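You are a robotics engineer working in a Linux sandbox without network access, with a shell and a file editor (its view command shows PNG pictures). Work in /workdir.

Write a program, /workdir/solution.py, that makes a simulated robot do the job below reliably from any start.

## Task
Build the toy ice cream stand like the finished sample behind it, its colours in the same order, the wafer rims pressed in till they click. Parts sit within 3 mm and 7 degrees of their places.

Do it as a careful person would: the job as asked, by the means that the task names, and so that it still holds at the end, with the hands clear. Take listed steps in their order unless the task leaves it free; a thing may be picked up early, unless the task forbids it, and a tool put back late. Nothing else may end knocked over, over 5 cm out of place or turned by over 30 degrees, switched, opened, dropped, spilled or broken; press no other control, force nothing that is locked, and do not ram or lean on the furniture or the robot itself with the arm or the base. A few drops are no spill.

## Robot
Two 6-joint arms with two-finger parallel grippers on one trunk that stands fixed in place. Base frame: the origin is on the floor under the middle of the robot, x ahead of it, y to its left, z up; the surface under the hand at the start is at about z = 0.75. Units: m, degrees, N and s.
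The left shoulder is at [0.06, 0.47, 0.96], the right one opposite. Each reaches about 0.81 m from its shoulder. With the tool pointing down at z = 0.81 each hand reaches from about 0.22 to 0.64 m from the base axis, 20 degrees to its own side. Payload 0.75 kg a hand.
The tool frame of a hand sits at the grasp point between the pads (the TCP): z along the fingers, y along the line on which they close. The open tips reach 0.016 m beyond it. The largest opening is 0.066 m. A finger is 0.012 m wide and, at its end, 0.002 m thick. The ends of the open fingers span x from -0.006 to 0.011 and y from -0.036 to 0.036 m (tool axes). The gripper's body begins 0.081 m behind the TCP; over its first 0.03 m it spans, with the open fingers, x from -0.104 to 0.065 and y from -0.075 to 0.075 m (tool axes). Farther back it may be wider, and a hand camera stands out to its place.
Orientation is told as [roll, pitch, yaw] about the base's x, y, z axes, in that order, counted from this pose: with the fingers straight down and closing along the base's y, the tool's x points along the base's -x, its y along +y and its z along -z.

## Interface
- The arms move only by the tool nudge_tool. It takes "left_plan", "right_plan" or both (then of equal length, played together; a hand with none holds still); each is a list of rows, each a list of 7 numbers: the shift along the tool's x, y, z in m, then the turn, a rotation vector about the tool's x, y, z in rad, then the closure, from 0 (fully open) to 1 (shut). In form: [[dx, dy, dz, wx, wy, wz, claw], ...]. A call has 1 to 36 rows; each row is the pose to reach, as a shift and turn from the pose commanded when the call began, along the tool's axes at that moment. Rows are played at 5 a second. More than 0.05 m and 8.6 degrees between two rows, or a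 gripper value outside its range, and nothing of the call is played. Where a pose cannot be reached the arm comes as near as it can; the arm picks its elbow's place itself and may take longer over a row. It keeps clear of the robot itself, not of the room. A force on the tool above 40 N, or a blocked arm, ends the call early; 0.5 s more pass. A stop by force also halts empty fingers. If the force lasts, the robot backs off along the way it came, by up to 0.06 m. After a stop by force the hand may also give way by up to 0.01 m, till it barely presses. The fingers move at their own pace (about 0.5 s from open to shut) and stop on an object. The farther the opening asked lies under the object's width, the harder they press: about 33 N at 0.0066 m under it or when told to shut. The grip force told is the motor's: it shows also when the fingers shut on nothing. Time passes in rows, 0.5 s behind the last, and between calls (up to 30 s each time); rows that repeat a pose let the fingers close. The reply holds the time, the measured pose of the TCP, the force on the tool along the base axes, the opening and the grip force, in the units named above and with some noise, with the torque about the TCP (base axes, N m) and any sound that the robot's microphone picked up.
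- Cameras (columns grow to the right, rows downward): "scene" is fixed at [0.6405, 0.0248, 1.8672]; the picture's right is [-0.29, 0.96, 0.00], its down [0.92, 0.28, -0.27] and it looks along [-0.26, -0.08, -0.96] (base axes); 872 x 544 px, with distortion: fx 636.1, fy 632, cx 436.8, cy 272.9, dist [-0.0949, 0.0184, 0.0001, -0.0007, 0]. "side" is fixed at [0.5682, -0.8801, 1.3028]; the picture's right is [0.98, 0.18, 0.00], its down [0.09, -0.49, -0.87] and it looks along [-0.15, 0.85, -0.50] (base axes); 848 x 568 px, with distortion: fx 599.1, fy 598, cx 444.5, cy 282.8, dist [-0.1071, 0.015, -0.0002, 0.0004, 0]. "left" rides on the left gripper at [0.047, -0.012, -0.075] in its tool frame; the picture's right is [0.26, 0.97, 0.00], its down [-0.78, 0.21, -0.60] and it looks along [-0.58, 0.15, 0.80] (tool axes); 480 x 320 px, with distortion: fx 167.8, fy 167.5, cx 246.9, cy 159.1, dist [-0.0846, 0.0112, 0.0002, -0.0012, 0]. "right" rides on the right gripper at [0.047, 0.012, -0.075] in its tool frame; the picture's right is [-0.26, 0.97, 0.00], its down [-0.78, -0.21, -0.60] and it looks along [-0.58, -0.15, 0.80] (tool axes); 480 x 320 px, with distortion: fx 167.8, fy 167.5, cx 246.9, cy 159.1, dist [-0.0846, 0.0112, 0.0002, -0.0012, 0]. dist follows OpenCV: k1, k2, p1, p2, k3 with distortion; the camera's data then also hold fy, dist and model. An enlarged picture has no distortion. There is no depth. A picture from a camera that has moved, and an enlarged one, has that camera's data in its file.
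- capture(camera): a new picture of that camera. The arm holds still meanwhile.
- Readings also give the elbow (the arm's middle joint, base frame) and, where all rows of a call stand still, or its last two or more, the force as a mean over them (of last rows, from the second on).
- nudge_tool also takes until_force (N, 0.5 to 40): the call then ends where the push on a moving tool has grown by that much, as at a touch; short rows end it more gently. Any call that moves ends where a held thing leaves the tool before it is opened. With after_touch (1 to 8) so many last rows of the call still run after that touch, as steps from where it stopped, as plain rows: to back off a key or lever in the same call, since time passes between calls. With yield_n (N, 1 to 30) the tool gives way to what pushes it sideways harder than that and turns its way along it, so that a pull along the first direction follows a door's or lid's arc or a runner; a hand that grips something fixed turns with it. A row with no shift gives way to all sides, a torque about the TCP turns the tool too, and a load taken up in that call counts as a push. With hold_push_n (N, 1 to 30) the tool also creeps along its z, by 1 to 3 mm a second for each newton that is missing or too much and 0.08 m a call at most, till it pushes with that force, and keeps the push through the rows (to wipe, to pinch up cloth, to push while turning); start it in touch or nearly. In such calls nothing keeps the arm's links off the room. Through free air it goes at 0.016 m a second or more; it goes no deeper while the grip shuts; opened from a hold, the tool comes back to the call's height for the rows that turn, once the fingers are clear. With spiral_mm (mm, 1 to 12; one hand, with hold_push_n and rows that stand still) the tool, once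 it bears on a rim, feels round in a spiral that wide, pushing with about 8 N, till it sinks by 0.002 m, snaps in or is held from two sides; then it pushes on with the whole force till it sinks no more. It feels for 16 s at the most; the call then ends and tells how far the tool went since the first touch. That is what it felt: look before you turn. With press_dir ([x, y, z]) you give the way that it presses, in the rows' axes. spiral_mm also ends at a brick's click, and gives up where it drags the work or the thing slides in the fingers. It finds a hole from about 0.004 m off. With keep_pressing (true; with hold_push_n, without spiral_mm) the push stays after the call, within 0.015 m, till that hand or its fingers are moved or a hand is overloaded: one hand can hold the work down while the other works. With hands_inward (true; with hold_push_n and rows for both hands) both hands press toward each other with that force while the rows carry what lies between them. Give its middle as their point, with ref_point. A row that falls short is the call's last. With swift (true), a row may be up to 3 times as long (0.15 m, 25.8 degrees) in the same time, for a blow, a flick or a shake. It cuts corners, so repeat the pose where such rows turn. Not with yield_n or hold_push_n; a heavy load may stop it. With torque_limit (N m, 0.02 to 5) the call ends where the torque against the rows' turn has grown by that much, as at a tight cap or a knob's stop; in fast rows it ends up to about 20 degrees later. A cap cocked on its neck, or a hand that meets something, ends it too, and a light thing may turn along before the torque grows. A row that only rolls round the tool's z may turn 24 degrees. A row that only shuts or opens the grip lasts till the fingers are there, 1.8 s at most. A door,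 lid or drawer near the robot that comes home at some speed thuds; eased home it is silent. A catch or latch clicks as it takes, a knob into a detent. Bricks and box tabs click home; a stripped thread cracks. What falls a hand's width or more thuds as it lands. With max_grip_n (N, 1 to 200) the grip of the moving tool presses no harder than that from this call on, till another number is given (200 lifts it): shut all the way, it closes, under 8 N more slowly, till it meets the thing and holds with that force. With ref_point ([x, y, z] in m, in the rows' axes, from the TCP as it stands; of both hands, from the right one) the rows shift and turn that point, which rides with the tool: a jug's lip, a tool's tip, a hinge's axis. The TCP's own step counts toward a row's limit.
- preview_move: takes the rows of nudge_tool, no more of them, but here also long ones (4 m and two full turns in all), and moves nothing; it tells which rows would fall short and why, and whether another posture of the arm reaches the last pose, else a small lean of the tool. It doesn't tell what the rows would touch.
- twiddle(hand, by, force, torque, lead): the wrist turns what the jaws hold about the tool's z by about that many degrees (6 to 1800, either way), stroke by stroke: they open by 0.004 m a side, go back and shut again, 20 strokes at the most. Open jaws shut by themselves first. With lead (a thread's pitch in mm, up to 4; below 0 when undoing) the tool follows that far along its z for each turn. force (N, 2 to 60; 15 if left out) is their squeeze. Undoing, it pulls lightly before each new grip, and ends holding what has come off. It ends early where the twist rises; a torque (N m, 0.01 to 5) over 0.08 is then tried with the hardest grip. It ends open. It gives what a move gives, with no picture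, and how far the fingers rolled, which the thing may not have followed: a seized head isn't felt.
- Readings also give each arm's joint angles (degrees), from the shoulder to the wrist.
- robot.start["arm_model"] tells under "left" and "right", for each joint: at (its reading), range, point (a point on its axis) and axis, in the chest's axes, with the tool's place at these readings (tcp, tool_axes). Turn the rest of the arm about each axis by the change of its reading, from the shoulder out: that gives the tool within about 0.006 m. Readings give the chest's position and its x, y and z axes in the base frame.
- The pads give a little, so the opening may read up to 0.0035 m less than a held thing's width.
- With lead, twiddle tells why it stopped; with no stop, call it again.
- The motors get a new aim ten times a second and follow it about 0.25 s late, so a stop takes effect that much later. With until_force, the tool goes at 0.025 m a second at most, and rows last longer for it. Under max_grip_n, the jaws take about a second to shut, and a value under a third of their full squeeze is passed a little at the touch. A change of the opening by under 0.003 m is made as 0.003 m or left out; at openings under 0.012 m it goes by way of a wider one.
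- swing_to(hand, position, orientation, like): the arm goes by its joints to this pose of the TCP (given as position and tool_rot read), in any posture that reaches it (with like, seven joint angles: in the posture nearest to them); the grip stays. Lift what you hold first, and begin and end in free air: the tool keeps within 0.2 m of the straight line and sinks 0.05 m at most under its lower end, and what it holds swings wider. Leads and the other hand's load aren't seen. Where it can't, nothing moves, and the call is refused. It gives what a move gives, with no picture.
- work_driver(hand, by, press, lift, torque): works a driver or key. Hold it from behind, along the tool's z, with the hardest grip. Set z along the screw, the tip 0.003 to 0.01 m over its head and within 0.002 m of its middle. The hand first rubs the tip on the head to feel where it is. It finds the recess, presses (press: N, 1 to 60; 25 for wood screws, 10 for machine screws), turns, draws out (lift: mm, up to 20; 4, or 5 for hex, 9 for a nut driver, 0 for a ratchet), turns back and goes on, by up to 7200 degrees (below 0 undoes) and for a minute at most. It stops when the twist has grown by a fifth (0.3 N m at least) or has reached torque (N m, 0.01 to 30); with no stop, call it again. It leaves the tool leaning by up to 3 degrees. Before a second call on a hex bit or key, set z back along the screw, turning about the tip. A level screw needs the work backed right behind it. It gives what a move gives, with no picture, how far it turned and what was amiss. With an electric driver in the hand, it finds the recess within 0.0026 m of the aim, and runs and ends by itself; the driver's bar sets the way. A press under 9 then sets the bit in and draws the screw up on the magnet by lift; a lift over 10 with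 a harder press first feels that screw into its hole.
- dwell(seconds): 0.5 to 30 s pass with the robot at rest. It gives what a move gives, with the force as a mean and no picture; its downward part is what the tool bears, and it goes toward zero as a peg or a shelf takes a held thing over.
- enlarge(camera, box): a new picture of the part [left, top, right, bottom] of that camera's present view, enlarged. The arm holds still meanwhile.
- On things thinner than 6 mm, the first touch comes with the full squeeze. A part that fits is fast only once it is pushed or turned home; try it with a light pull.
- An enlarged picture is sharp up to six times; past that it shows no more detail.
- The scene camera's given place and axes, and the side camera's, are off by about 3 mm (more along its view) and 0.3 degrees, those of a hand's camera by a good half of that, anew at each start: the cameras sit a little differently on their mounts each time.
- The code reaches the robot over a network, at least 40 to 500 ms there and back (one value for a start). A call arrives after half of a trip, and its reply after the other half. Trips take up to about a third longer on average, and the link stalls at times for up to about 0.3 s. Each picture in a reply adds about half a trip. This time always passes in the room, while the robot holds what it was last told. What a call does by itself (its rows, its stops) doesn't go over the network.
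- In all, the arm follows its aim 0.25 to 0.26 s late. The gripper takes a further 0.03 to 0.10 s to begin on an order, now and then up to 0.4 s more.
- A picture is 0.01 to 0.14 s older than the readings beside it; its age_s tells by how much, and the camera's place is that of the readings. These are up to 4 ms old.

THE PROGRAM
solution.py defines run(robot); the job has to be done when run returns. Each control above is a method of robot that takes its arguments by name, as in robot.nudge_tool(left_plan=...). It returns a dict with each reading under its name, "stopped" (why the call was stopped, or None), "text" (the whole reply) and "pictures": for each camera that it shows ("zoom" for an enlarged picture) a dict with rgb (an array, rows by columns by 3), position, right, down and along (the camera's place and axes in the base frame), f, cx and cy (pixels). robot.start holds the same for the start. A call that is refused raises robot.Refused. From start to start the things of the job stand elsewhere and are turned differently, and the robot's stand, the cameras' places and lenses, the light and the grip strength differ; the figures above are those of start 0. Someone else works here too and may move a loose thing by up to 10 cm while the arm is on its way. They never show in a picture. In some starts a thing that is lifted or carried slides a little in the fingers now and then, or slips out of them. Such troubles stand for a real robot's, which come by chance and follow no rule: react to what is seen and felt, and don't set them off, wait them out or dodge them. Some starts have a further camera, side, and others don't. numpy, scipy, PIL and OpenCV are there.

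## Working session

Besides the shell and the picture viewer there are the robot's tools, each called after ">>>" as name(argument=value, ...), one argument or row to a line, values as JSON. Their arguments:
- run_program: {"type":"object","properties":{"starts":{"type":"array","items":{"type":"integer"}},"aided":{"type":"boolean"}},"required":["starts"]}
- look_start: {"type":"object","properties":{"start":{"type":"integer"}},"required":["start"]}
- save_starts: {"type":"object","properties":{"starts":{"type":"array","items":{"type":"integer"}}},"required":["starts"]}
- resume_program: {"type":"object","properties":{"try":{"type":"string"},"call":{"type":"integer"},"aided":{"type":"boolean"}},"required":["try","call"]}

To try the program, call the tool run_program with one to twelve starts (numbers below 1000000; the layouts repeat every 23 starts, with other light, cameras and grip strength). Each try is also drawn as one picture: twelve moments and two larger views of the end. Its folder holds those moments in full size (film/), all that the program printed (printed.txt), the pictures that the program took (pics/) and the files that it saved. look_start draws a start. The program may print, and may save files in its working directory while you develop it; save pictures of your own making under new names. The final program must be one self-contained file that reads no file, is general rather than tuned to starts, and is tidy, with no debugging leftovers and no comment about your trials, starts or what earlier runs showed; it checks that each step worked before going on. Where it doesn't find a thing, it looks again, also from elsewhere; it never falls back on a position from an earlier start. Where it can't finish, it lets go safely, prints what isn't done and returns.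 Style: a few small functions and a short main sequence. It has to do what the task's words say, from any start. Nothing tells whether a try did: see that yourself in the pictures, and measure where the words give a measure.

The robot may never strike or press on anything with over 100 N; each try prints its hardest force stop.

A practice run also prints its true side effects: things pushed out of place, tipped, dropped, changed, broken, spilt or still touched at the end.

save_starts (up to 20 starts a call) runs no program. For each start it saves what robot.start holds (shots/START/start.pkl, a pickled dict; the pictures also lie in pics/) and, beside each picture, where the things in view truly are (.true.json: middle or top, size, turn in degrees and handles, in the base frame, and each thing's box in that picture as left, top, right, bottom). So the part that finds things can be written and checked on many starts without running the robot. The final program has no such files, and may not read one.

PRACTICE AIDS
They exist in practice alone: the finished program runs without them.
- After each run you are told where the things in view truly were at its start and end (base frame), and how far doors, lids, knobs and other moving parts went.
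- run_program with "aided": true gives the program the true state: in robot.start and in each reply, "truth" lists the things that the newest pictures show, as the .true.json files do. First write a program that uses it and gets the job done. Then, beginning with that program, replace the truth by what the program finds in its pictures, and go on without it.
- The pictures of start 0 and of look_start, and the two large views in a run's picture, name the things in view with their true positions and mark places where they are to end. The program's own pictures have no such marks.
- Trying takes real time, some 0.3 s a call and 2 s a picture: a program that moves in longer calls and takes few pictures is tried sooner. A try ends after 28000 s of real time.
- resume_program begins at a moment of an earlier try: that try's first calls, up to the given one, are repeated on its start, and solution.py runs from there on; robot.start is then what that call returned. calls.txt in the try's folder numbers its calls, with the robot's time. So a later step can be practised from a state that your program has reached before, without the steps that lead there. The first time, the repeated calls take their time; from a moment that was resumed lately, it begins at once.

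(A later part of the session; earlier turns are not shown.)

```bash
cd /workdir && cat src/p7_world.py
```

```text
# ---------------------------------------------------------------- the state of the work

STAGES = (('pillar', (-1, 1)), ('deck', (0,)), ('cone', (-1, 0, 1)), ('rim', (-1, 0, 1)), ('scoop', (-1, 0, 1)))
INVENTORY = ([('base', 'white'), ('deck', 'teal'), ('rack', 'wood'), ('board', 'wood')] + [('scoop', f) for f in FLAVOURS]
             + [('pillar', 'red')] * 2 + [('cone', 'brown')] * 3 + [('rim', 'tan')] * 3)


def bearers(kind, slot):
    """The parts that this one rests on."""
    return {'pillar': [], 'deck': [('pillar', -1), ('pillar', 1)], 'cone': [('deck', 0)], 'rim': [('cone', slot)], 'scoop': [('rim', slot)]}[kind]


class World:
    """What is known: the sample, the base with the parts built on it, the loose things, and other clutter."""

    def __init__(self, robot):
        self.camera, self.arms = Camera(robot), [Arm(robot, name) for name in SIDES]
        self.sample, self.base, self.built, self.loose = [], None, {}, []
        self.flavours, self.clutter, self.view = {}, np.zeros((0, 3)), None
        self.clicked, self.presses, self.label_read = set(), {-1: 0, 0: 0, 1: 0}, False

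    @property
    def stand(self):
        return [self.base, *self.built.values()] if self.base else []

    @property
    def top(self):
        """The parts of the stand that show best where it is."""
        return [t for t in self.stand if t.kind not in ('base', 'pillar')] or self.stand

    def things(self, *without):
        return [t for t in self.sample + self.stand + self.loose if t not in without]

    def room(self, *without, extra=()):
        return Room(self.things(*without) + list(extra), self.clutter, self.sample[0].T[0, 3] + .08)

    def bodies(self):
        return [body for body in (self.sample, self.stand, *([t] for t in self.loose)) if body]

    def place(self, kind, slot):
        return Place(self.base, self.base.T @ place_of(kind, slot))

    def slots_for(self, thing):
        return [slot for slot in dict(STAGES)[thing.kind] if (thing.kind, slot) not in self.built
                and (thing.kind != 'scoop' or thing.colour == self.flavours[slot])]

    def open_places(self):
        """Stage by stage: the kind of part, and the slots that lack one and are ready for it."""
        ready = {kind: [slot for slot in slots if (kind, slot) not in self.built and all(key in self.built for key in bearers(kind, slot))]
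                 for kind, slots in STAGES}
        return [(kind, slots) for kind, slots in ready.items() if slots and self.base]

    def to_press(self):
        return [slot for kind, slot in self.built if kind == 'rim' and slot not in self.clicked and self.presses[slot] < 3]

    def undone(self):
        places = [f'{kind} {slot + 2}' for kind, slots in STAGES for slot in slots if (kind, slot) not in self.built]
        return places + [f'click of rim {slot + 2}' for slot in (-1, 0, 1) if slot not in self.clicked]

    def close_up(self, thing):
        return self.camera.zoom(self.view, thing.middle, thing.shape.radius + .03)

    def seen_from_above(self, guess, close_up, others):
        """The part as the overhead camera shows it near the guess, or None."""
        (found,), share = fitted([guess], [close_up], spread(3, 1, 2, 3), others, (12, 8, 5, 3, 2, 1.5))
        return found if share > (.35 if guess.kind in ('pillar', 'scoop') else .5) else None

    def take_on(self, thing, close_up=None):
        """Counts a loose part as part of the stand if it sits in a place that is meant for it."""
        for slot in self.slots_for(thing):
            T = self.place(thing.kind, slot).T
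            placed = thing if thing.kind == 'scoop' else thing.at(T)
            if (thing.sits_at(T, 4 * MM, 6 * MM if thing.kind == 'rim' else 4 * MM)
                    and self.seen_from_above(placed, close_up or self.close_up(placed), self.things(thing))):
                self.loose.remove(thing)
                self.built[thing.kind, slot] = placed
        return thing not in self.loose

    def missing(self):
        left = list(INVENTORY)
        for thing in self.stand + self.loose + [arm.load for arm in self.arms if arm.load]:
            left.remove((thing.kind, thing.colour))
        return left

    def travel(self, arm, goal):
        for leg in clear_way(arm, goal, self.room()):
            arm.follow(leg)

    @staticmethod
    def parked(arm):
        return np.abs(arm.q - PARK * arm.mirror(arm.side)).max() < 5 * DEG

    def park(self, arm):
        if not self.parked(arm):
            self.travel(arm, PARK * arm.mirror(arm.side))

    def look_around(self):
        """Pictures of the table from both hands' cameras."""
        views = []
        for arm in self.arms:
            arm.grip(OPENING)
            for q in LOOKOUTS * arm.mirror(arm.side):
                arm.follow(joint_line(arm.q, q))
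                views.append(arm.look(self.things()))
            arm.follow(joint_line(arm.q, PARK * arm.mirror(arm.side)))
        return views

    def find_missing(self, view, more_views=()):
        for kind, colour in self.missing():
            kinds = [k for k, c in dict.fromkeys(self.missing()) if c == colour]
            thing = search(view, kinds, colour, self.things(), more_views)
            if thing and thing.kind == 'base':
                self.base = thing.at(thing.T @ pose(rz(np.pi * (thing.T[:3, 0] @ self.sample[0].T[:3, 0] < 0))))
            elif thing:
                self.loose.append(thing)

    def begin(self):
        """Finds everything, calibrates the cameras and arms on it, and reads the sample's colours."""
        for arm in self.arms:
            arm.follow(joint_line(arm.q, PARK * arm.mirror(arm.side)))
        view = self.camera.look([])
        self.sample, _ = find_body(view, sample_things(pose(rz(-90 * DEG), (.72, 0, TABLE))), [], 20)
        self.find_missing(view)
        zooms = [self.camera.zoom(view, np.array([x, y, TABLE]), .2) for x in (.33, .62) for y in (-.3, .3)]
        views = self.look_around()
        for arm in self.arms:
            first_errors(arm, [v for v in views if v.camera is arm], self.things())
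        adjust([self.camera, *self.arms], views + zooms, self.bodies())
        self.read_flavours(views + zooms)
        self.loose = [t for t in self.loose if t.kind != 'cone' and tilt_of(t.T) < 10 * DEG]
        self.view = self.camera.look(self.things())
        self.find_all(views)

    def read_flavours(self, views):
        scoops, votes = [t for t in self.sample if t.kind == 'scoop'], np.zeros((3, 3))
        for view, (i, scoop) in itertools.product(views, enumerate(scoops)):
            pixel = view.project(scoop.middle)
            if view.shows(pixel) and not hidden(scoop.middle[None], view.eye, self.things(scoop))[0]:
                votes[i] += [view.lookup(view.share(flavour), pixel) for flavour in FLAVOURS]
        order = max(itertools.permutations(range(3)), key=lambda order: votes[range(3), order].sum())
        for slot, scoop, i in zip((-1, 0, 1), scoops, order):
            self.flavours[slot] = scoop.colour = FLAVOURS[i]

    def still_there(self, body):
        """Whether the overhead view shows these things where they are believed to be, as far as it shows them."""
        if not self.view.shows(self.view.project(body[0].middle), 15):
            return True
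        moved, share = fitted(body, [self.view], spread(2, .1, .01, 2), self.things(*body), (2, 1.5))
        return share > .4 and apart(body[0].T, moved[0].T)[0] < 3 * MM

    def colour_shows(self, thing, view):
        """How much of the part's outline the view shows filled with its colour, as far as other things leave it free."""
        points = apply(thing.T, thing.shape.skin)
        points = points[view.shows(view.project(points)) & ~hidden(points, view.eye, [thing], -1 * MM)]
        points = points[~hidden(points, view.eye, self.things(thing), 2 * MM)]
        pixels = view.project(points + .15 * (thing.middle - points))
        return view.lookup(view.share(*kindred(thing.colour)), pixels).mean() if len(points) > 15 else 1.0

    def check_built(self):
        """Forgets parts of the stand that are no longer in their places."""
        view = self.camera.zoom(self.view, self.base.middle + .06 * UP, .15)
        for key, thing in reversed(list(self.built.items())):
            if not any(key in bearers(*other) for other in self.built) and self.colour_shows(thing, view) < .3:
                print(f'A {thing.kind} has left its place.')
                del self.built[key]
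                if thing.kind == 'rim':
                    self.clicked.discard(key[1])

    def find_stand(self):
        found, share = find_body(self.view, self.top, self.things(*self.stand), 45)
        if share > .35:
            move_along(self.stand, found[0].T @ inv(self.top[0].T))

    def survey(self, look_around=False):
        """Checks with the overhead camera that all is where it was, and finds what is not.
        After a look round with the hands, all loose parts are found anew."""
        for arm in self.arms:
            self.park(arm)
        more_views = self.look_around() if look_around else []
        self.view = self.camera.look(self.things())
        self.loose = [t for t in self.loose if self.still_there([t]) and not (look_around and t.kind in GRIPS)]
        if self.base and not self.still_there(self.stand):
            self.find_stand()
        if self.built:
            self.check_built()
        self.find_all(more_views)

    def find_in_place(self):
        """Looks for missing parts where they belong."""
        for kind, slots in self.open_places():
            for slot in slots:
                guess = Thing(kind, self.place(kind, slot).T, self.flavours[slot] if kind == 'scoop' else None)
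                if (kind, guess.colour) in self.missing() and (found := self.seen_from_above(guess, self.close_up(guess), self.things())):
                    self.loose.append(found)

    def find_all(self, more_views):
        self.find_in_place()
        self.find_missing(self.view, more_views)
        for view in more_views:
            self.find_missing(view)
        self.find_clutter()

    def find_clutter(self):
        """Points on whatever else lies on the table."""
        grid = np.stack(np.meshgrid(np.arange(.2, .8, .008), np.arange(-.75, .75, .008), [TABLE + .025]), -1).reshape(-1, 3)
        foreign = self.view.share('toy', 'yellow') > .7
        for thing in self.things():
            foreign &= cv2.dilate(self.view.paint(thing.shape.solids, thing.T), np.ones((9, 9))) == 0
        pixels = self.view.project(grid)
        found = grid[self.view.shows(pixels) & (self.view.lookup(cv2.erode(foreign.astype(np.uint8), np.ones((3, 3))), pixels) > 0)]
        self.clutter = np.vstack([found + UP * z for z in (-.015, 0, .02)])

    def finished(self, before=None):
        """The parts of the stand in the places that they will have, or those of them that come before this kind."""
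        stages = itertools.takewhile(lambda stage: stage[0] != before, STAGES)
        return [Thing(kind, self.place(kind, slot).T, 'any') for kind, slots in stages for slot in slots]

    def free_spots(self, thing, attitude, count=60):
        """Places on the table where the part can be put down in this attitude, with one heading or another."""
        turns = rz(np.arange(60, 121, 30) * DEG if thing.kind == 'deck' else np.arange(0, 360, 45) * DEG) @ attitude
        spots = np.stack(np.meshgrid(np.arange(.29, .63, .04), self.sample[0].T[1, 3] + np.arange(-.4, .41, .05)), -1).reshape(-1, 2)
        poses = np.array([resting(thing.kind, R, spot) for spot in spots for R in turns])
        free = self.room(thing, extra=self.finished()).clearance(thing.shape.solids, poses)
        poses = poses[free >= np.clip(np.sort(free)[-30], .005, .024)]
        return [Place(None, T) for T in CHANCE.permutation(poses)[:count]]

    def stations(self, thing):
        """Free places where a part can be put down on its way: in its holder or on the table.  One that lies
        oddly may also be put down as it is, or so far turned that it settles the usual way."""
        kind, tilt, usual = thing.kind, tilt_of(thing.T) / DEG, LYING[thing.kind][0][0]
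        places = [Place(holder, T) for holder in self.loose for T in seats(holder, kind)]
        places = [p for p in places if all(norm(t.middle - thing.at(p.T).middle) > .05 for t in self.things(p.support))]
        spots, halfway = self.free_spots(thing, rx(usual * DEG)), np.clip(tilt, *SETTLES.get(kind, (0, 0)))
        if abs(halfway - usual) > 8:
            turn_over = rx((halfway - usual) * DEG) @ rz(30 * DEG * (kind == 'rim'))
            places += [Place(None, resting(kind, p.T[:3, :3] @ turn_over, thing.at(p.T).middle), p) for p in spots]
        if kind == 'scoop' and tilt > 125:
            places += self.free_spots(thing, rx(SCOOP_ON_SIDE * DEG))
        return places + spots + (self.free_spots(thing, thing.T[:3, :3], 30) if abs(tilt - halfway) > 8 else [])
```

```bash
cd /workdir && cat src/p6_planning.py
```

```text
# ---------------------------------------------------------------- planning

# How each part is usually held.  The grip's offset along the part's x, its height, its heading and its skew; how far
# the fingertips reach past the contact, best first (mm and degrees); a cost.
GRIPS = {
    'pillar': [(0, 48, 0, 0, (9,), 0), (0, 48, 30, 0, (9, 5), 4)],
    'deck': [(x, 5, 0, 0, (3.5, 2, .5, -1, -2.5), abs(x) / 10) for x in (0, -34, 34, -68, 68, -92, 92)],
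    'cone': [(0, 69, 0, 0, (10,), 0), (0, 69, 30, 0, (10,), 2.5), (0, 45, 0, 0, (7,), 4), (0, 45, 30, 0, (7,), 6), (0, 25, 30, 0, (5,), 8)],
    'rim': [(0, 12.7, 0, 0, (8, 5, 2), 0), (0, 12.7, 0, 0, (-1, -3), 5)],
    'scoop': [(0, 26, 0, 0, (7,), 0)],
}
# How it can be held at a pinch: the least and the most of the same five figures.
PINCHES = {
    'pillar': [(0, 15, -30, 0, 3), (0, 58, 30, 0, 9)],
    'deck': [(-104, 5, -8, 0, -2.5), (104, 5, 8, 0, 3.5)],
    'cone': [(0, 16, -30, -22, 2), (0, 69, 30, 22, 10)],
    'rim': [(0, 12.7, -30, -6, 1), (0, 12.7, 30, 6, 8)],
    'scoop': [(0, 25, -8, -45, 2), (0, 30, 8, 45, 8)],
}
LIKE_SIDES = {'pillar': 6, 'deck': 2, 'cone': 6, 'rim': 6, 'scoop': 24}
LIFT = {'pillar': .035, 'deck': .035, 'cone': .066, 'rim': .03, 'scoop': .035}
PAD_X, BACK_OFF, FAR = 2.5 * MM, .055, .03
PLATFORM_X, PLATFORM_Z = .178, .833
MOVE_COST, TIP_COST = 8, 4
SETTLES = {'cone': (40, 105), 'rim': (0, 83)}   # from these tilts a part that is let go settles as such parts lie
SCOOP_ON_SIDE = 114


def sides_of(kind):
    """The turns about its own axis that leave a part as it is."""
    return pose(rz(np.arange(LIKE_SIDES[kind]) * 2 * np.pi / LIKE_SIDES[kind]))


def grip_pose(offset, height, heading, skew, bite, lean):
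    """The tool's pose in the frame of the part."""
    R = rz(heading * DEG) @ rx(skew * DEG) @ ry(lean * DEG) @ DOWN
    contact = np.stack(np.broadcast_arrays(offset, 0, height), -1) * MM
    return pose(R, contact) @ pose(p=np.multiply.outer(bite * MM - TIP, UP) - [PAD_X, 0, 0])


class Grip:
    """A way to hold a part: the tool's pose G in its frame, its width there, and the opening (mm) to come with."""

    def __init__(self, kind, figures, cost, usual=True):
        self.figures, self.G, self.cost, self.usual = figures, grip_pose(*figures), cost, usual
        points = apply(inv(self.G), SHAPES[kind].points) - [PAD_X, 0, TIP]
        beside = np.maximum(np.abs(points[:, 0]) - 6 * MM + .2 * points[:, 2], points[:, 2])
        held, near = (points[beside <= max(beside.min(), margin)] for margin in (0, 3 * MM))
        self.G, self.width = self.G @ shift(y=(held[:, 1].min() + held[:, 1].max()) / 2), np.ptp(held[:, 1])
        self.opening = min(int(max(self.width / MM + 9.5, np.ptp(near[:, 1]) / MM + 7)), 65)
        skin, on_pads = apply(inv(self.G), SHAPES[kind].skin), held[held[:, 2] > -20 * MM, 1]
        self.fits = (len(on_pads) > 0 and np.ptp(on_pads) > max(self.width - 1 * MM, 10 * MM)
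                     and min(solid.distance(skin).min() for solid in hand_shape(self.opening)) > 2 * MM)


@functools.cache
def grips_of(kind):
    grips = [Grip(kind, (*where, bite, lean), cost + .25 * (bites[0] - bite))
             for *where, bites, cost in GRIPS[kind] for bite in bites for lean in range(-170, 181, 10)]
    return [grip for grip in grips if grip.fits]


class Place:
    """A pose for a part, on the table or on a support that may still be moved; rest is the place that it settles into."""

    def __init__(self, support, T, rest=None):
        self.support, self.offset, self.rest = support, inv(support.T) @ T if support else T, rest or self

    @property
    def T(self):
        return self.support.T @ self.offset if self.support else self.offset


class Room:
    """What a hand has to keep clear of."""

    def __init__(self, things, clutter=np.zeros((0, 3)), wall=np.inf):
        self.things, self.wall = things, wall
        edge = np.linspace((PLATFORM_X, -.62, PLATFORM_Z), (PLATFORM_X, .62, PLATFORM_Z), 200)
        self.points = np.vstack([apply(t.T, t.shape.skin) for t in things] + [clutter, edge])

    def off_furniture(self, points):
        x, z = points[..., 0], points[..., 2]
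        return np.minimum(np.minimum(z - TABLE, self.wall - x), np.maximum(x - PLATFORM_X, z - PLATFORM_Z)).min(-1)

    def clearance(self, solids, poses):
        """How near the solids come to any of the things at each of these poses, up to FAR."""
        if len(poses) > 12:
            return np.concatenate([self.clearance(solids, poses[i:i + 12]) for i in range(0, len(poses), 12)])
        corners = apply(poses, np.vstack([s.corners for s in solids]))
        low, high = corners.min((0, 1)) - FAR, corners.max((0, 1)) + FAR
        points = apply(inv(poses), self.points[((self.points > low) & (self.points < high)).all(1)])
        least = np.full(len(poses), FAR)
        for solid in solids:
            i, j = np.nonzero(np.square(points - solid.middle).sum(2) < (solid.radius + FAR) ** 2)
            np.minimum.at(least, i, solid.distance(points[i, j]))
        for thing in self.things:
            i, j = np.nonzero(np.square(corners - thing.middle).sum(2) < (thing.shape.radius + FAR) ** 2)
            if len(i):
                np.minimum.at(least, i, thing.shape.distance(apply(inv(thing.T), corners[i, j])))
        return least

    def off_forearm(self, arm, q):
        elbow, wrist, _ = links(q)
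        along = arm.shoulder + np.linspace(elbow, wrist, 7).reshape(-1, 3)
        return cdist(along, self.points[self.points[:, 2] > along[:, 2].min() - .08]).min(initial=1) - .045


def way_in(T, lift):
    """Tool poses on the two ways to and from T: along the fingers and from straight above."""
    T = T[..., None, :, :]
    return np.concatenate([T @ pose(p=np.outer([0, .2, .5, 1], -UP * BACK_OFF)), above(T, np.array([.25, .55, 1]) * lift)], -3)


def effort(arm, T, kind, openings, room):
    """How awkward each of the tool poses T is for the arm; infinite where it is out of the question."""
    cost, lean, openings = np.full(len(T), np.inf), np.pi - tilt_of(T), np.broadcast_to(openings, len(T))
    for opening in set(openings):
        i = np.flatnonzero((openings == opening) & (lean < 72 * DEG))
        q = arm.joints(way_in(T[i], LIFT[kind])[:, [0, 3, 6]])
        floor = room.off_furniture(apply(T[i], np.vstack([s.corners for s in hand_shape(opening)])))
        fine = in_range(q).all(1) & (np.ptp(q, axis=1).max(1) < 50 * DEG) & (floor > 1.2 * MM)
        strains = [lean[i] / 40, (q[:, :, 1].max(1) - 64 * DEG) / 3, (50 * DEG - q[:, :, 2].min(1)) / 14, (30 * DEG - q[:, :, 4].min(1)) / 14]
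        cost[i] = np.where(fine, np.square(np.maximum(strains, 0) / DEG).sum(0) + (lean[i] / (55 * DEG)) ** 6, np.inf)
    return cost


def crowding(arm, T, kind, opening, room):
    """The cost of coming near other things on the way to and from the tool pose T."""
    free = min(room.clearance(hand_shape(opening), way_in(T, LIFT[kind])).min(), room.off_forearm(arm, arm.joints(T)))
    return 16 * MM / (max(free, 0) + 1 * MM) + 3 * max(0, 1 - free / MM) if free > -3 * MM else np.inf


def cheapest(arm, tools, kind, openings, room):
    """The least cost of these tool poses, and which of them has it."""
    cost, best, openings = effort(arm, tools, kind, openings, room), (np.inf, None), np.broadcast_to(openings, len(tools))
    for i in np.argsort(cost):
        if cost[i] < best[0]:
            best = min(best, (cost[i] + crowding(arm, tools[i], kind, openings[i], room), i), key=lambda pair: pair[0])
    return best


def tools_at(poses, kind, grips):
    """The tool's pose for each pose of a part, each grip and each side; and the opening for each."""
    tools = np.array(poses)[:, None, None] @ sides_of(kind) @ np.array([grip.G for grip in grips])[:, None]
    return tools, np.broadcast_to([[grip.opening] for grip in grips], tools.shape[:3]).ravel()


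def easiest_pick(arms, thing, room):
    tools, openings = tools_at([thing.T], thing.kind, grips_of(thing.kind))
    return min(cheapest(arm, tools.reshape(-1, 4, 4), thing.kind, openings, room)[0] for arm in arms)


def improvised(arm, thing, room):
    """Grips for a part that lies too awkwardly for the usual ones: many are drawn, and the best are varied."""
    kind, best = thing.kind, []
    low, high = np.c_[PINCHES[kind], [-180, 180]]
    draws, sides = CHANCE.uniform(low, high, (30000, 6)), CHANCE.choice(thing.T @ sides_of(kind), 30000)
    for scatter in (.1, .06, .04, 0):
        for i in np.flatnonzero(effort(arm, sides @ grip_pose(*draws.T), kind, 30, room) < np.inf)[:150 if best else 500]:
            skew, bite = draws[i, 3:5]
            grip = Grip(kind, draws[i], 6 + (skew / 12) ** 2 + .4 * (high[4] - bite), usual=False)
            if grip.fits:
                best.append((grip.cost + cheapest(arm, sides[[i]] @ grip.G, kind, grip.opening, room)[0], grip, sides[i]))
        best = sorted((trial for trial in best if trial[0] < np.inf), key=lambda trial: trial[0])[:8]
        if not best:
            break
        draws, sides = np.array([grip.figures for _, grip, _ in best] * 100), np.array([side for *_, side in best] * 100)
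        draws = np.clip(draws + scatter * CHANCE.normal(size=draws.shape) * np.minimum(high - low, 100), low, high)
    return [grip for _, grip, _ in best]


def route(arms, thing, goals, stations, room, doubt, direct=True, more_grips=()):
    """The cheapest way to get a part to one of the goals, by way of stations if need be or if it may not go direct.

    Returns its cost and its first move: the part, the arm, its grip, its pose at the part, and the place to take it to."""
    kind, grips, places = thing.kind, [*grips_of(thing.kind), *more_grips], [Place(None, thing.T), *goals, *stations]
    tools, openings = tools_at([place.T for place in places], kind, grips)
    cost = np.stack([effort(arm, tools.reshape(-1, 4, 4), kind, openings, room).reshape(tools.shape[:3]) for arm in arms], 1)
    cost[0] += doubt * CHANCE.random(cost.shape[1:]) * 2
    cost[[place.support is not None for place in places], :, len(grips_of(kind)):] = np.inf
    rests = np.array([places.index(place.rest) for place in places])
    per_move, least, checked = np.tile([MOVE_COST + g.cost for g in grips], len(arms)), cost.min(3), set()
    while True:
        C = least.reshape(len(places), -1)
        to_go, plans = np.r_[np.inf, np.zeros(len(goals)), np.full(len(stations), np.inf)], []
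        for first in (False, False, True):
            onward = C + to_go[:, None]
            if first and not direct:
                onward[:1 + len(goals)] = np.inf
            whole = C + onward.min(0) + per_move
            plans.append((whole.argmin(1), onward.argmin(0)))
            to_go[1:] = (np.minimum(to_go, whole.min(1))[rests] + TIP_COST * (rests != range(len(rests))))[1:]
        if whole[0].min() == np.inf:
            return np.inf, None
        at, stops = 0, []
        for best_grip, best_place in reversed(plans):
            if not 0 < at <= len(goals):
                a, g = divmod(best_grip[at], len(grips))
                to = best_place[best_grip[at]]
                stops += [(place, a, g, cost[place, a, g].argmin()) for place in (at, to)]
                at = rests[to]
        unchecked = set(stops) - checked
        if not unchecked:
            (_, a, g, side), (to, *_) = stops[:2]
            return whole[0].min(), (thing, arms[a], grips[g], tools[0, g, side], places[to])
        for place, a, g, side in unchecked:
            cost[place, a, g, side] += crowding(arms[a], tools[place, g, side], kind, grips[g].opening, room)
            least[place, a, g] = cost[place, a, g].min()
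        checked |= unchecked


def best_release(arm, places, room):
    """The best of the places for the part as it sits in the fingers, turned to its best side, or None.
    If need be, a place on the table is raised a little."""
    for rise in (0, 4 * MM, 9 * MM, 20 * MM)[:1 if places[0].support else None]:
        turned = [Place(place.support, above(place.T, rise) @ side) for place in places for side in sides_of(arm.load.kind)]
        _, best = cheapest(arm, np.array([place.T for place in turned]) @ inv(arm.load.T), arm.load.kind, arm.hold.opening, room)
        if best is not None:
            return turned[best]
    return None


def clear_way(arm, goal, room):
    """The legs of a way by the joints to goal, raised as far as it takes to keep clear of things."""
    def margin(path):
        T = arm.tool_at(path)
        movers = [(hand_shape(round(arm.gap / MM)), T)] + ([(arm.load.shape.solids, T @ arm.load.T)] if arm.load else [])
        return np.min([np.minimum(room.clearance(solids, poses), room.off_furniture(apply(poses, np.vstack([s.corners for s in solids]))))
                       for solids, poses in movers], 0)

    ends, best = margin(np.array([arm.q, goal])), (-np.inf, None)
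    for first, last in sorted(itertools.product((0, 5, 11, 20, 32), repeat=2), key=sum):
        stops = [arm.q, arm.q - np.eye(6)[1] * first * DEG, goal - np.eye(6)[1] * last * DEG, goal]
        legs = [joint_line(a, b) for a, b in zip(stops, stops[1:]) if np.abs(a - b).max() > TINY]
        path = np.vstack([np.linspace(a, b, 3)[1:] for a, b in itertools.pairwise(np.vstack([arm.q, *legs]))] or [goal])
        tips = arm.tool_at(path)[:, :3, 3]
        wanted = np.min([np.full(len(path), .025), *(end - 2 * MM + .3 * norm(tips - arm.tool_at(q)[:3, 3])
                                                     for end, q in zip(ends, (arm.q, goal)))], 0)
        short = min((margin(path) - wanted).min(), room.off_forearm(arm, path), 0)
        best = max(best, (short, legs), key=lambda way: way[0])
        if short == 0:
            break
    return best[1]
```

```bash
cd /workdir && for s in 58 60; do echo == $s; grep -n -B14 -A6 "held up" runs/038_start$s/log.txt | cut -c1-190; done
```

```text
== 58
1-   sits_at False [-35.9  31.8 -19.9][-22.7  46.1  44.4]
2-   sits_at False [-36.6  32.6 -20.1][-22.7  46.1  44.4]
3-begin errors:
4-   #65 survey new: [] missing []
5-      TRUE base [0.527, 0.054, 0.758] -88.0
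6-#65 t=110 cpu=70 PICK scoop green [632.4  89.9 775.8] tilt 0 left usual [ 0 26  0  0  7 30] w 48.0 tool 30 q [-34.6  63.   43.8   6.9  43.  164.7]
7-   #72 refit scoop [-0.  0.  0.][-0. -0.  0.] share 0.00  BAD ERR[22.  88.   0.8] -163.0 - !!
8-Trying again: the scoop is not where it was
9-   #76 survey new: [('scoop', [612.0, 2.0, 773.0], 38)] missing []
10-      TRUE base [0.527, 0.054, 0.758] -88.0
11-#76 t=183 cpu=85 PICK cone brown [554.5 204.4 761.2] tilt 72 left IMPROV [ 0.  68.6  8.5 -2.2  7.6 79.1] w 50.2 tool 22 q [ -20.4   61.2   45.6  -22.7   71.5 -156.3]
12-   #83 refit cone [ 0.2  0.  -0.4][ 0.3 -0.3  0.1] share 0.90   ERR[-0.5 -0.6 -1.1] -0.4 -
13:Trying again: the left hand is held up
14-      above pillar False 0.00
15-      above pillar False 0.00
16-   sits_at False [-36.6  32.6 -20.1][-22.7  46.1  44.4]
17-   #139 survey new: [('deck', [377.0, 40.0, 755.0], 0), ('scoop', [313.0, -185.0, 776.0], 0), ('scoop', [611.0, 3.0, 776.0], 164), ('scoop', [415.0, -263.0, 776.0], 0), ('pillar', [442.0,
18-      TRUE base [0.527, 0.054, 0.758] -88.0
19-#139 t=295 cpu=120 PICK scoop green [610.9   2.6 775.7] tilt 164 left usual [  0  26   0   0   7 140] w 48.5 tool 44 q [-38.7  65.   45.7  -8.2  24.7 -14.6]
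== 60
80-      #181 at [-1.8 -0.5 15. ][ 0.   0.3 -0.2] F [ 6.8 -5.3 -1.6]
81-      #182 at [-1.1 -1.1 17.8][-0.2  0.1 -0.4] F [-5.5  4.9 -0.6]
82-      #183 at [-0.4 -0.6 17.6][ 0.   0.  -0.2] F [ 1.  -2.1 -2. ]
83-      #184 at [ 0.8 -1.2  0.5][-0.1 -0.1 -0.1] F [-6.5  5.8  5.8]
84-   #185 in_hand gap 55.2/55.8 [-0. -0. -0.][-0.1 -0.1 -0.1] share 1.00  ERR[-0.8 -0.5  0.1] 0.1 0.3
85-   #185 refit base [ 0.1 -0.   0. ][ 0. -0. -0.] share 0.55   ERR[-0.3  0.  -0.2] 0.0 0.3
86-   sits_at True [-0.4 -1.5  0.3][-0.   0.1  0. ]
87-   #191 refit deck [ 0.5  1.4 -0.1][-0.5 -0.5  0.2] share 1.00   ERR[-0.3 -0.   0. ] 0.7 -0.4
88-   #191 refit base [-0.1 -0.7 -0. ][0.  0.  0.1] share 0.55   ERR[-0.5 -0.7 -0.2] 0.0 0.4
89-   sits_at True [-0.2 -0.7  0.2][   0.7   -0.8 -179.8]
90-      above deck True 0.97
91-   #193 survey new: [] missing []
92-      TRUE base [0.511, 0.022, 0.758] -96.0 de(0,0,73;1,0) pi(108,1,44;0,0) pi(-108,-0,44;-1,0)
93-#193 t=346 cpu=81 PICK cone brown [641.6 275.5 761.2] tilt 72 left usual [  0  25  30   0   5 -60] w 27.5 tool 12 q [-23.9  66.2  36.   15.   73.  100.7]
94:Trying again: the left hand is held up
95-   #203 survey new: [] missing []
96-      TRUE base [0.511, 0.022, 0.758] -96.0 de(0,0,73;1,0) pi(108,1,44;0,0) pi(-108,-0,44;-1,0)
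97-#203 t=377 cpu=90 PICK cone brown [641.6 275.5 761.2] tilt 72 left usual [  0  25  30   0   5 -60] w 27.5 tool 12 q [-23.9  66.2  36.   15.   73.  100.7]
98-   #211 refit cone [ 0.9 -2.2 -0. ][-0.2 -0.6  0.2] share 0.98 FAR  ERR[ 1.  -2.1 -0.8] -0.1 -
99-   #214 refit cone [-0.  0. -0.][ 0.4  0.5 -0.1] share 1.00   ERR[ 1.  -2.2 -0.8] -0.1 - !!
100-   #216 shut 25.3
```

```bash
cd /workdir && for s in 61; do echo == $s; grep -n -B12 -A4 "Trying" runs/038_start$s/log.txt | cut -c1-190; done; echo; grep -n -B8 -A8 "Trying" runs/038_start59/log.txt | cut -c1-190
```

```text
== 61
87-   #176 refit base [ 0. -0.  0.][-0.  -0.   0.1] share 0.41   ERR[-0.1  0.1 -0.1] 0.0 -0.2
88-   sits_at True [ 0.7 -1.   0.2][-0.1 -0.5 -0. ]
89-   #182 refit deck [-0.4  1.8 -0. ][-0.1  0.4  0.2] share 1.00   ERR[-0.6 -0.1  0. ] 0.2 0.0
90-   #182 refit base [-0.  0.  0.][ 0. -0. -0.] share 0.29  BAD ERR[-0.1  0.1 -0.1] 0.0 -0.2
91-   sits_at True [0.4 0.8 0.1][-0.2 -0.1  0.2]
92-      above deck True 0.68
93-   #184 survey new: [] missing []
94-      TRUE base [0.506, 0.061, 0.758] -90.0 de(-1,1,73;0,0) pi(-108,0,44;0,0) pi(108,1,44;0,0)
95-#184 t=361 cpu=95 PICK cone brown [499.1 283.2 763.6] tilt 68 left IMPROV [ 0.  33.6 25.1  1.4  4.  76.2] w 32.6 tool 19 q [-26.9  32.3 104.6  21.2  28.7  62.6]
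96-   #190 refit cone [-0.1  0.  -0. ][ 0.1  0.  -0. ] share 0.96   ERR[ 0.3  0.2 -0.3] -0.1 -
97-   #192 refit cone [-0.  -0.   0.1][0.3 0.1 0. ] share 0.97   ERR[ 0.3  0.1 -0. ] -0.4 -
98-   #195 shut 0.0
99:Trying again: the fingers did not get the cone
100-      above cone False 0.00
101-      above cone False 0.00
102-      above cone False 0.03
103-   sits_at False [18.7 55.  36.3][  92.7    7.5 -124.2]
--
130-      #248 at [ 2.   1.7 20.6][-0.1 -0.1  0.1] F [ 0.1 -1.8  1.8]
131-      #249 at [ 3.3  2.2 21.8][ 0.2 -0.2  0.2] F [-2.1  2.6  0.8]
132-      #250 at [ 3.5  1.5 22. ][-0.1 -0.2  0.3] F [ 3.4 -3.1  0.8]
133-      #251 at [ 1.1  3.5 18.6][0.2 0.2 0.4] F [ 5.  -3.6  0. ]
134-      #252 at [ 1.2  3.2 18.9][0.1 0.2 0.4] F [-5.9  3.9  0.3]
135-      #253 at [1.8 0.8 0.5][-0.1 -0.1  0.4] F [-0.1 -2.2  4.2]
136-   #254 in_hand gap 49.9/54.0 [-0.   0.2 -0. ][-0.2 -0.1  0.4] share 0.79  ERR[ 1.5 -1.4 -0.9] 0.4 -0.6
137-   #254 refit deck [ 1.1  0.4 -0. ][0.  0.  0.3] share 0.59   ERR[ 0.5 -1.  -0. ] 0.0 -0.5
138-   sits_at True [1.5 0.6 0.3][ 0.1 -0.4 -0.1]
139-   #260 refit cone [ 2.2 -5.8 -3.6][-0.5 -1.7 -0.5] share 0.78 FAR  ERR[ 4.7 -5.  -3.6] 2.1 -0.1 !!
140-   #260 refit deck [-1.   0.1 -0. ][ 0.   0.  -0.4] share 0.60   ERR[ 0.4  0.1 -0. ] 0.0 0.0
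141-   sits_at False [ 2.4  6.2 -3.3][ -2.4  -0.8 119.9]
142:Trying again: the cone does not sit in its place
143-   #262 survey new: [] missing []
144-      TRUE base [0.506, 0.061, 0.758] -90.0 de(-1,0,73;0,0) pi(-109,0,44;0,0) pi(107,0,44;0,0) co(67,0,61;0,0)
145-#262 t=526 cpu=125 PICK cone brown [509.1 -18.7 807.3] tilt 2 left usual [ 0 69  0  0 10 20] w 47.5 tool 22 q [-48.9  57.2  40.7   6.9  61.2 158.6]
146-   #267 refit cone [-4.2  7.2  4.5][1.8 0.7 0.3] share 0.92 FAR  ERR[0.8 1.  0.9] 2.0 0.2

91-      TRUE base [0.494, 0.042, 0.758] -90.0 pi(-108,0,44;1,0) pi(108,-1,44;-1,0)
92-#203 t=403 cpu=80 PICK deck teal [307.8  97.3 755.1] tilt 0 left usual [  0.    5.    0.    0.    0.5 -20. ] w 55.8 tool 20 q [ -62.6   45.6   79.3   12.8   72.8 -154.2]
93-   #208 refit deck [-0.   0.1 -0. ][-0. -0. -0.] share 0.95   ERR[-0.3  0.4  0.1] 0.0 0.1
94-   #211 refit deck [-0.1  0.  -0.1][ 0.  0. -0.] share 0.88   ERR[-0.4  0.4  0. ] 0.0 0.0
95-   #216 shut 55.1
96-   #218 in_hand gap 55.1/55.8 [-1.   0.4 -0.9][0.4 0.3 0.1] share 0.99  ERR[-0.2 -0.   1. ] -0.3 0.1
97-#218 PUT base [500.   37.6 817.9]
98-      #219 {} stopped in row 2 (left hand): the held thing left the tool; the commanded pose is now the measured one stopped in row 2 (left hand): the held thing left the tool; the comman
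99:Trying again: the left arm was stopped: stopped in row 2 (left hand): the held thing left the tool; the commanded pose is now the measured one
100-      above deck False 0.00
101-   #226 survey new: [('deck', [317.0, 90.0, 755.0], 0)] missing []
102-      TRUE base [0.494, 0.042, 0.758] -90.0 pi(-108,0,44;1,0) pi(108,-1,44;-1,0)
103-#226 t=439 cpu=82 PICK deck teal [317.4  89.6 755. ] tilt 0 left usual [ 0.   5.   0.   0.   0.5 20. ] w 55.8 tool 20 q [-62.7  48.   74.7  13.7  74.4  28.9]
104-   #232 refit deck [0.  0.1 0.1][-0. -0. -0.] share 1.00   ERR[ 0.3 -0.2  0.1] 0.0 -0.2
105-   #234 refit deck [ 0.1 -0.   0.2][-0. -0.  0.] share 1.00   ERR[ 0.4 -0.2  0.3] 0.0 -0.2
106-   #237 shut 55.1
107-   #239 in_hand gap 55.1/55.8 [-0.5  0.4 -0.4][ 0.1 -0.3  0.1] share 1.00  ERR[0.5 0.4 1.1] -0.0 0.2
--
259-      #449 tip [ 7.4  1.9 19.1] tool 20 F [-3.4 -3.8 17.2]
260-      #450 {} None heard: snap
261-      #450 tip [ 6.7  1.6 17.8] tool 20 F [-0.8  0.9 22.9]
262-      #451 tip [ 8.4  1.8 19.1] tool 20 F [2.8 3.6 5.9]
263-      #452 tip [ 8.2  2.1 44. ] tool 19 F [-1.5 -0.6 -2.9]
264-   #456 survey new: [] missing []
265-      TRUE base [0.494, 0.042, 0.758] -90.0 de(0,1,73;0,0) pi(-108,0,44;0,0) pi(108,0,44;0,0) co(0,1,61;0,0) co(-68,1,61;0,0) co(68,1,61;0,0) ri(68,1,96;0,0)
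266-   #460 refit deck [-0. -0.  0.][0. 0. 0.] share 0.53 FAR BAD ERR[-0.4  0.1  0.1] 0.0 0.0
267:Trying again: the stand is not where it was
268-   #465 survey new: [] missing []
269-      TRUE base [0.494, 0.042, 0.758] -90.0 de(0,1,73;0,0) pi(-108,0,44;0,0) pi(108,0,44;0,0) co(0,1,61;0,0) co(-68,1,61;0,0) co(68,1,61;0,0) ri(68,1,96;0,0)
270-   #469 refit deck [-0.2 -0.5  0.2][-0.   0.  -0.7] share 0.53   ERR[-0.7 -0.4  0.2] 0.0 -0.6
271-FLAVOURS {-1: 'pink', 0: 'green', 1: 'purple'} 
272-   #474 survey new: [] missing []
273-      TRUE base [0.494, 0.042, 0.758] -90.0 de(0,1,73;0,0) pi(-108,0,44;0,0) pi(108,0,44;0,0) co(0,1,61;0,0) co(-68,1,61;0,0) co(68,1,61;0,0) ri(68,1,96;0,0)
274-#474 t=885 cpu=118 PICK rim tan [462.1 328.4 758.5] tilt 0 left usual [ 0.  12.7  0.   0.   8.  20. ] w 50.9 tool 20 q [-29.   28.5 114.3  37.   31.8  89.8]
275-   #480 refit rim [0.2 0.2 0. ][-0.  -0.  -0.1] share 0.86   ERR[0.2 0.1 0.5] 0.0 0.1
```

```bash
cd /workdir && ls runs/038_start60 | head -20; sed -n 192,204p runs/038_start60/calls.txt | cut -c1-330; echo; sed -n 76,92p runs/038_start58/calls.txt | cut -c1-330; sed -n 1,30p runs/038_start58/log.txt | cut -c1-600 | sed -n 17,30p
```

```text
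calls.txt
case0070_cone.pkl
case0072_cone.pkl
case0077_cone.pkl
case0081_cone.pkl
case0086_cone.pkl
case0092_cone.pkl
case0097_pillar.pkl
case0099_pillar.pkl
case0104_pillar.pkl
case0108_base.pkl
case0108_pillar.pkl
case0116_base.pkl
case0116_pillar.pkl
case0123_base.pkl
case0123_pillar.pkl
case0131_pillar.pkl
case0134_pillar.pkl
case0140_pillar.pkl
case0145_base.pkl
192 347.2 s capture
193 347.8 s enlarge
194 359.1 s enlarge
195 360.5 s nudge_tool
196 366.3 s nudge_tool
197 367.4 s nudge_tool
198 368.5 s nudge_tool
199 369.4 s nudge_tool
200 371.5 s nudge_tool
201 377.3 s nudge_tool
202 377.5 s capture
203 378.0 s enlarge
204 387.4 s enlarge

76 183.4 s enlarge
77 197.5 s enlarge
78 198.6 s nudge_tool
79 203.5 s nudge_tool
80 204.6 s nudge_tool
81 205.4 s nudge_tool
82 206.4 s nudge_tool
83 206.5 s capture
84 207.9 s nudge_tool
85 208.7 s nudge_tool
86 210.8 s nudge_tool
87 211.8 s nudge_tool
88 216.7 s nudge_tool
89 218.4 s nudge_tool
90 221.0 s nudge_tool
91 221.2 s capture
92 227.7 s nudge_tool
   #139 survey new: [('deck', [377.0, 40.0, 755.0], 0), ('scoop', [313.0, -185.0, 776.0], 0), ('scoop', [611.0, 3.0, 776.0], 164), ('scoop', [415.0, -263.0, 776.0], 0), ('pillar', [442.0, -117.0, 790.0], 0), ('pillar', [290.0, 13.0, 790.0], 0), ('cone', [554.0, 204.0, 761.0], 72), ('cone', [377.0, 11.0, 772.0], 72), ('cone', [585.0, 494.0, 763.0], 71), ('rim', [338.0, 287.0, 759.0], 0), ('rim', [426.0, 267.0, 759.0], 0), ('rim', [333.0, 427.0, 759.0], 0)] missing []
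      TRUE base [0.527, 0.054, 0.758] -88.0
#139 t=295 cpu=120 PICK scoop green [610.9   2.6 775.7] tilt 164 left usual [  0  26   0   0   7 140] w 48.5 tool 44 q [-38.7  65.   45.7  -8.2  24.7 -14.6]
   #146 refit scoop [ 0.2  0.6 -0.9][-1.   0.3  0.3] share 0.79   ERR[ 0.5 -0.1 -0. ] -0.5 -
   #150 refit scoop [-0.1  0.1 -0.1][-0.2 -0.3  0.1] share 0.70   ERR[ 0.6 -0.1 -0.1] -0.6 -
   #156 shut 45.6
   #158 in_hand gap 45.6/48.5 [-0.8  0.2 -0.4][-0.1 -0.4 -0. ] share 0.95  ERR[ 0.9  0.7 -0.3] -0.3 -
#158 PUT None [409.5 469.6 784.6]
   #161 in_hand gap 45.4/48.5 [ 0.1  0.  -0.1][0.3 0.3 0.3] share 0.98  ERR[-0.5  1.2 -1. ] 0.4 -
   #161 lower q [ 11.9  20.4 118.4 -34.   51.8 -57. ] tool 27
      #162 at [-0.8 -0.3 17.7][-0.2  0.2  0.4] F [0.9 0.6 1.8]
      #163 at [-0.6 -0.2 -1.3][-0.1  0.1  0.3] F [1.5 0.2 2.1]
   #164 in_hand gap 45.4/48.5 [ 0.  -0.  -0.1][ 0.1 -0.  -0. ] share 0.92  ERR[-0.3  0.8 -1.1] -0.3 -
   sits_at True [ 0.2 -0.8 -0.8][-0.3  0.2  0.3]
```

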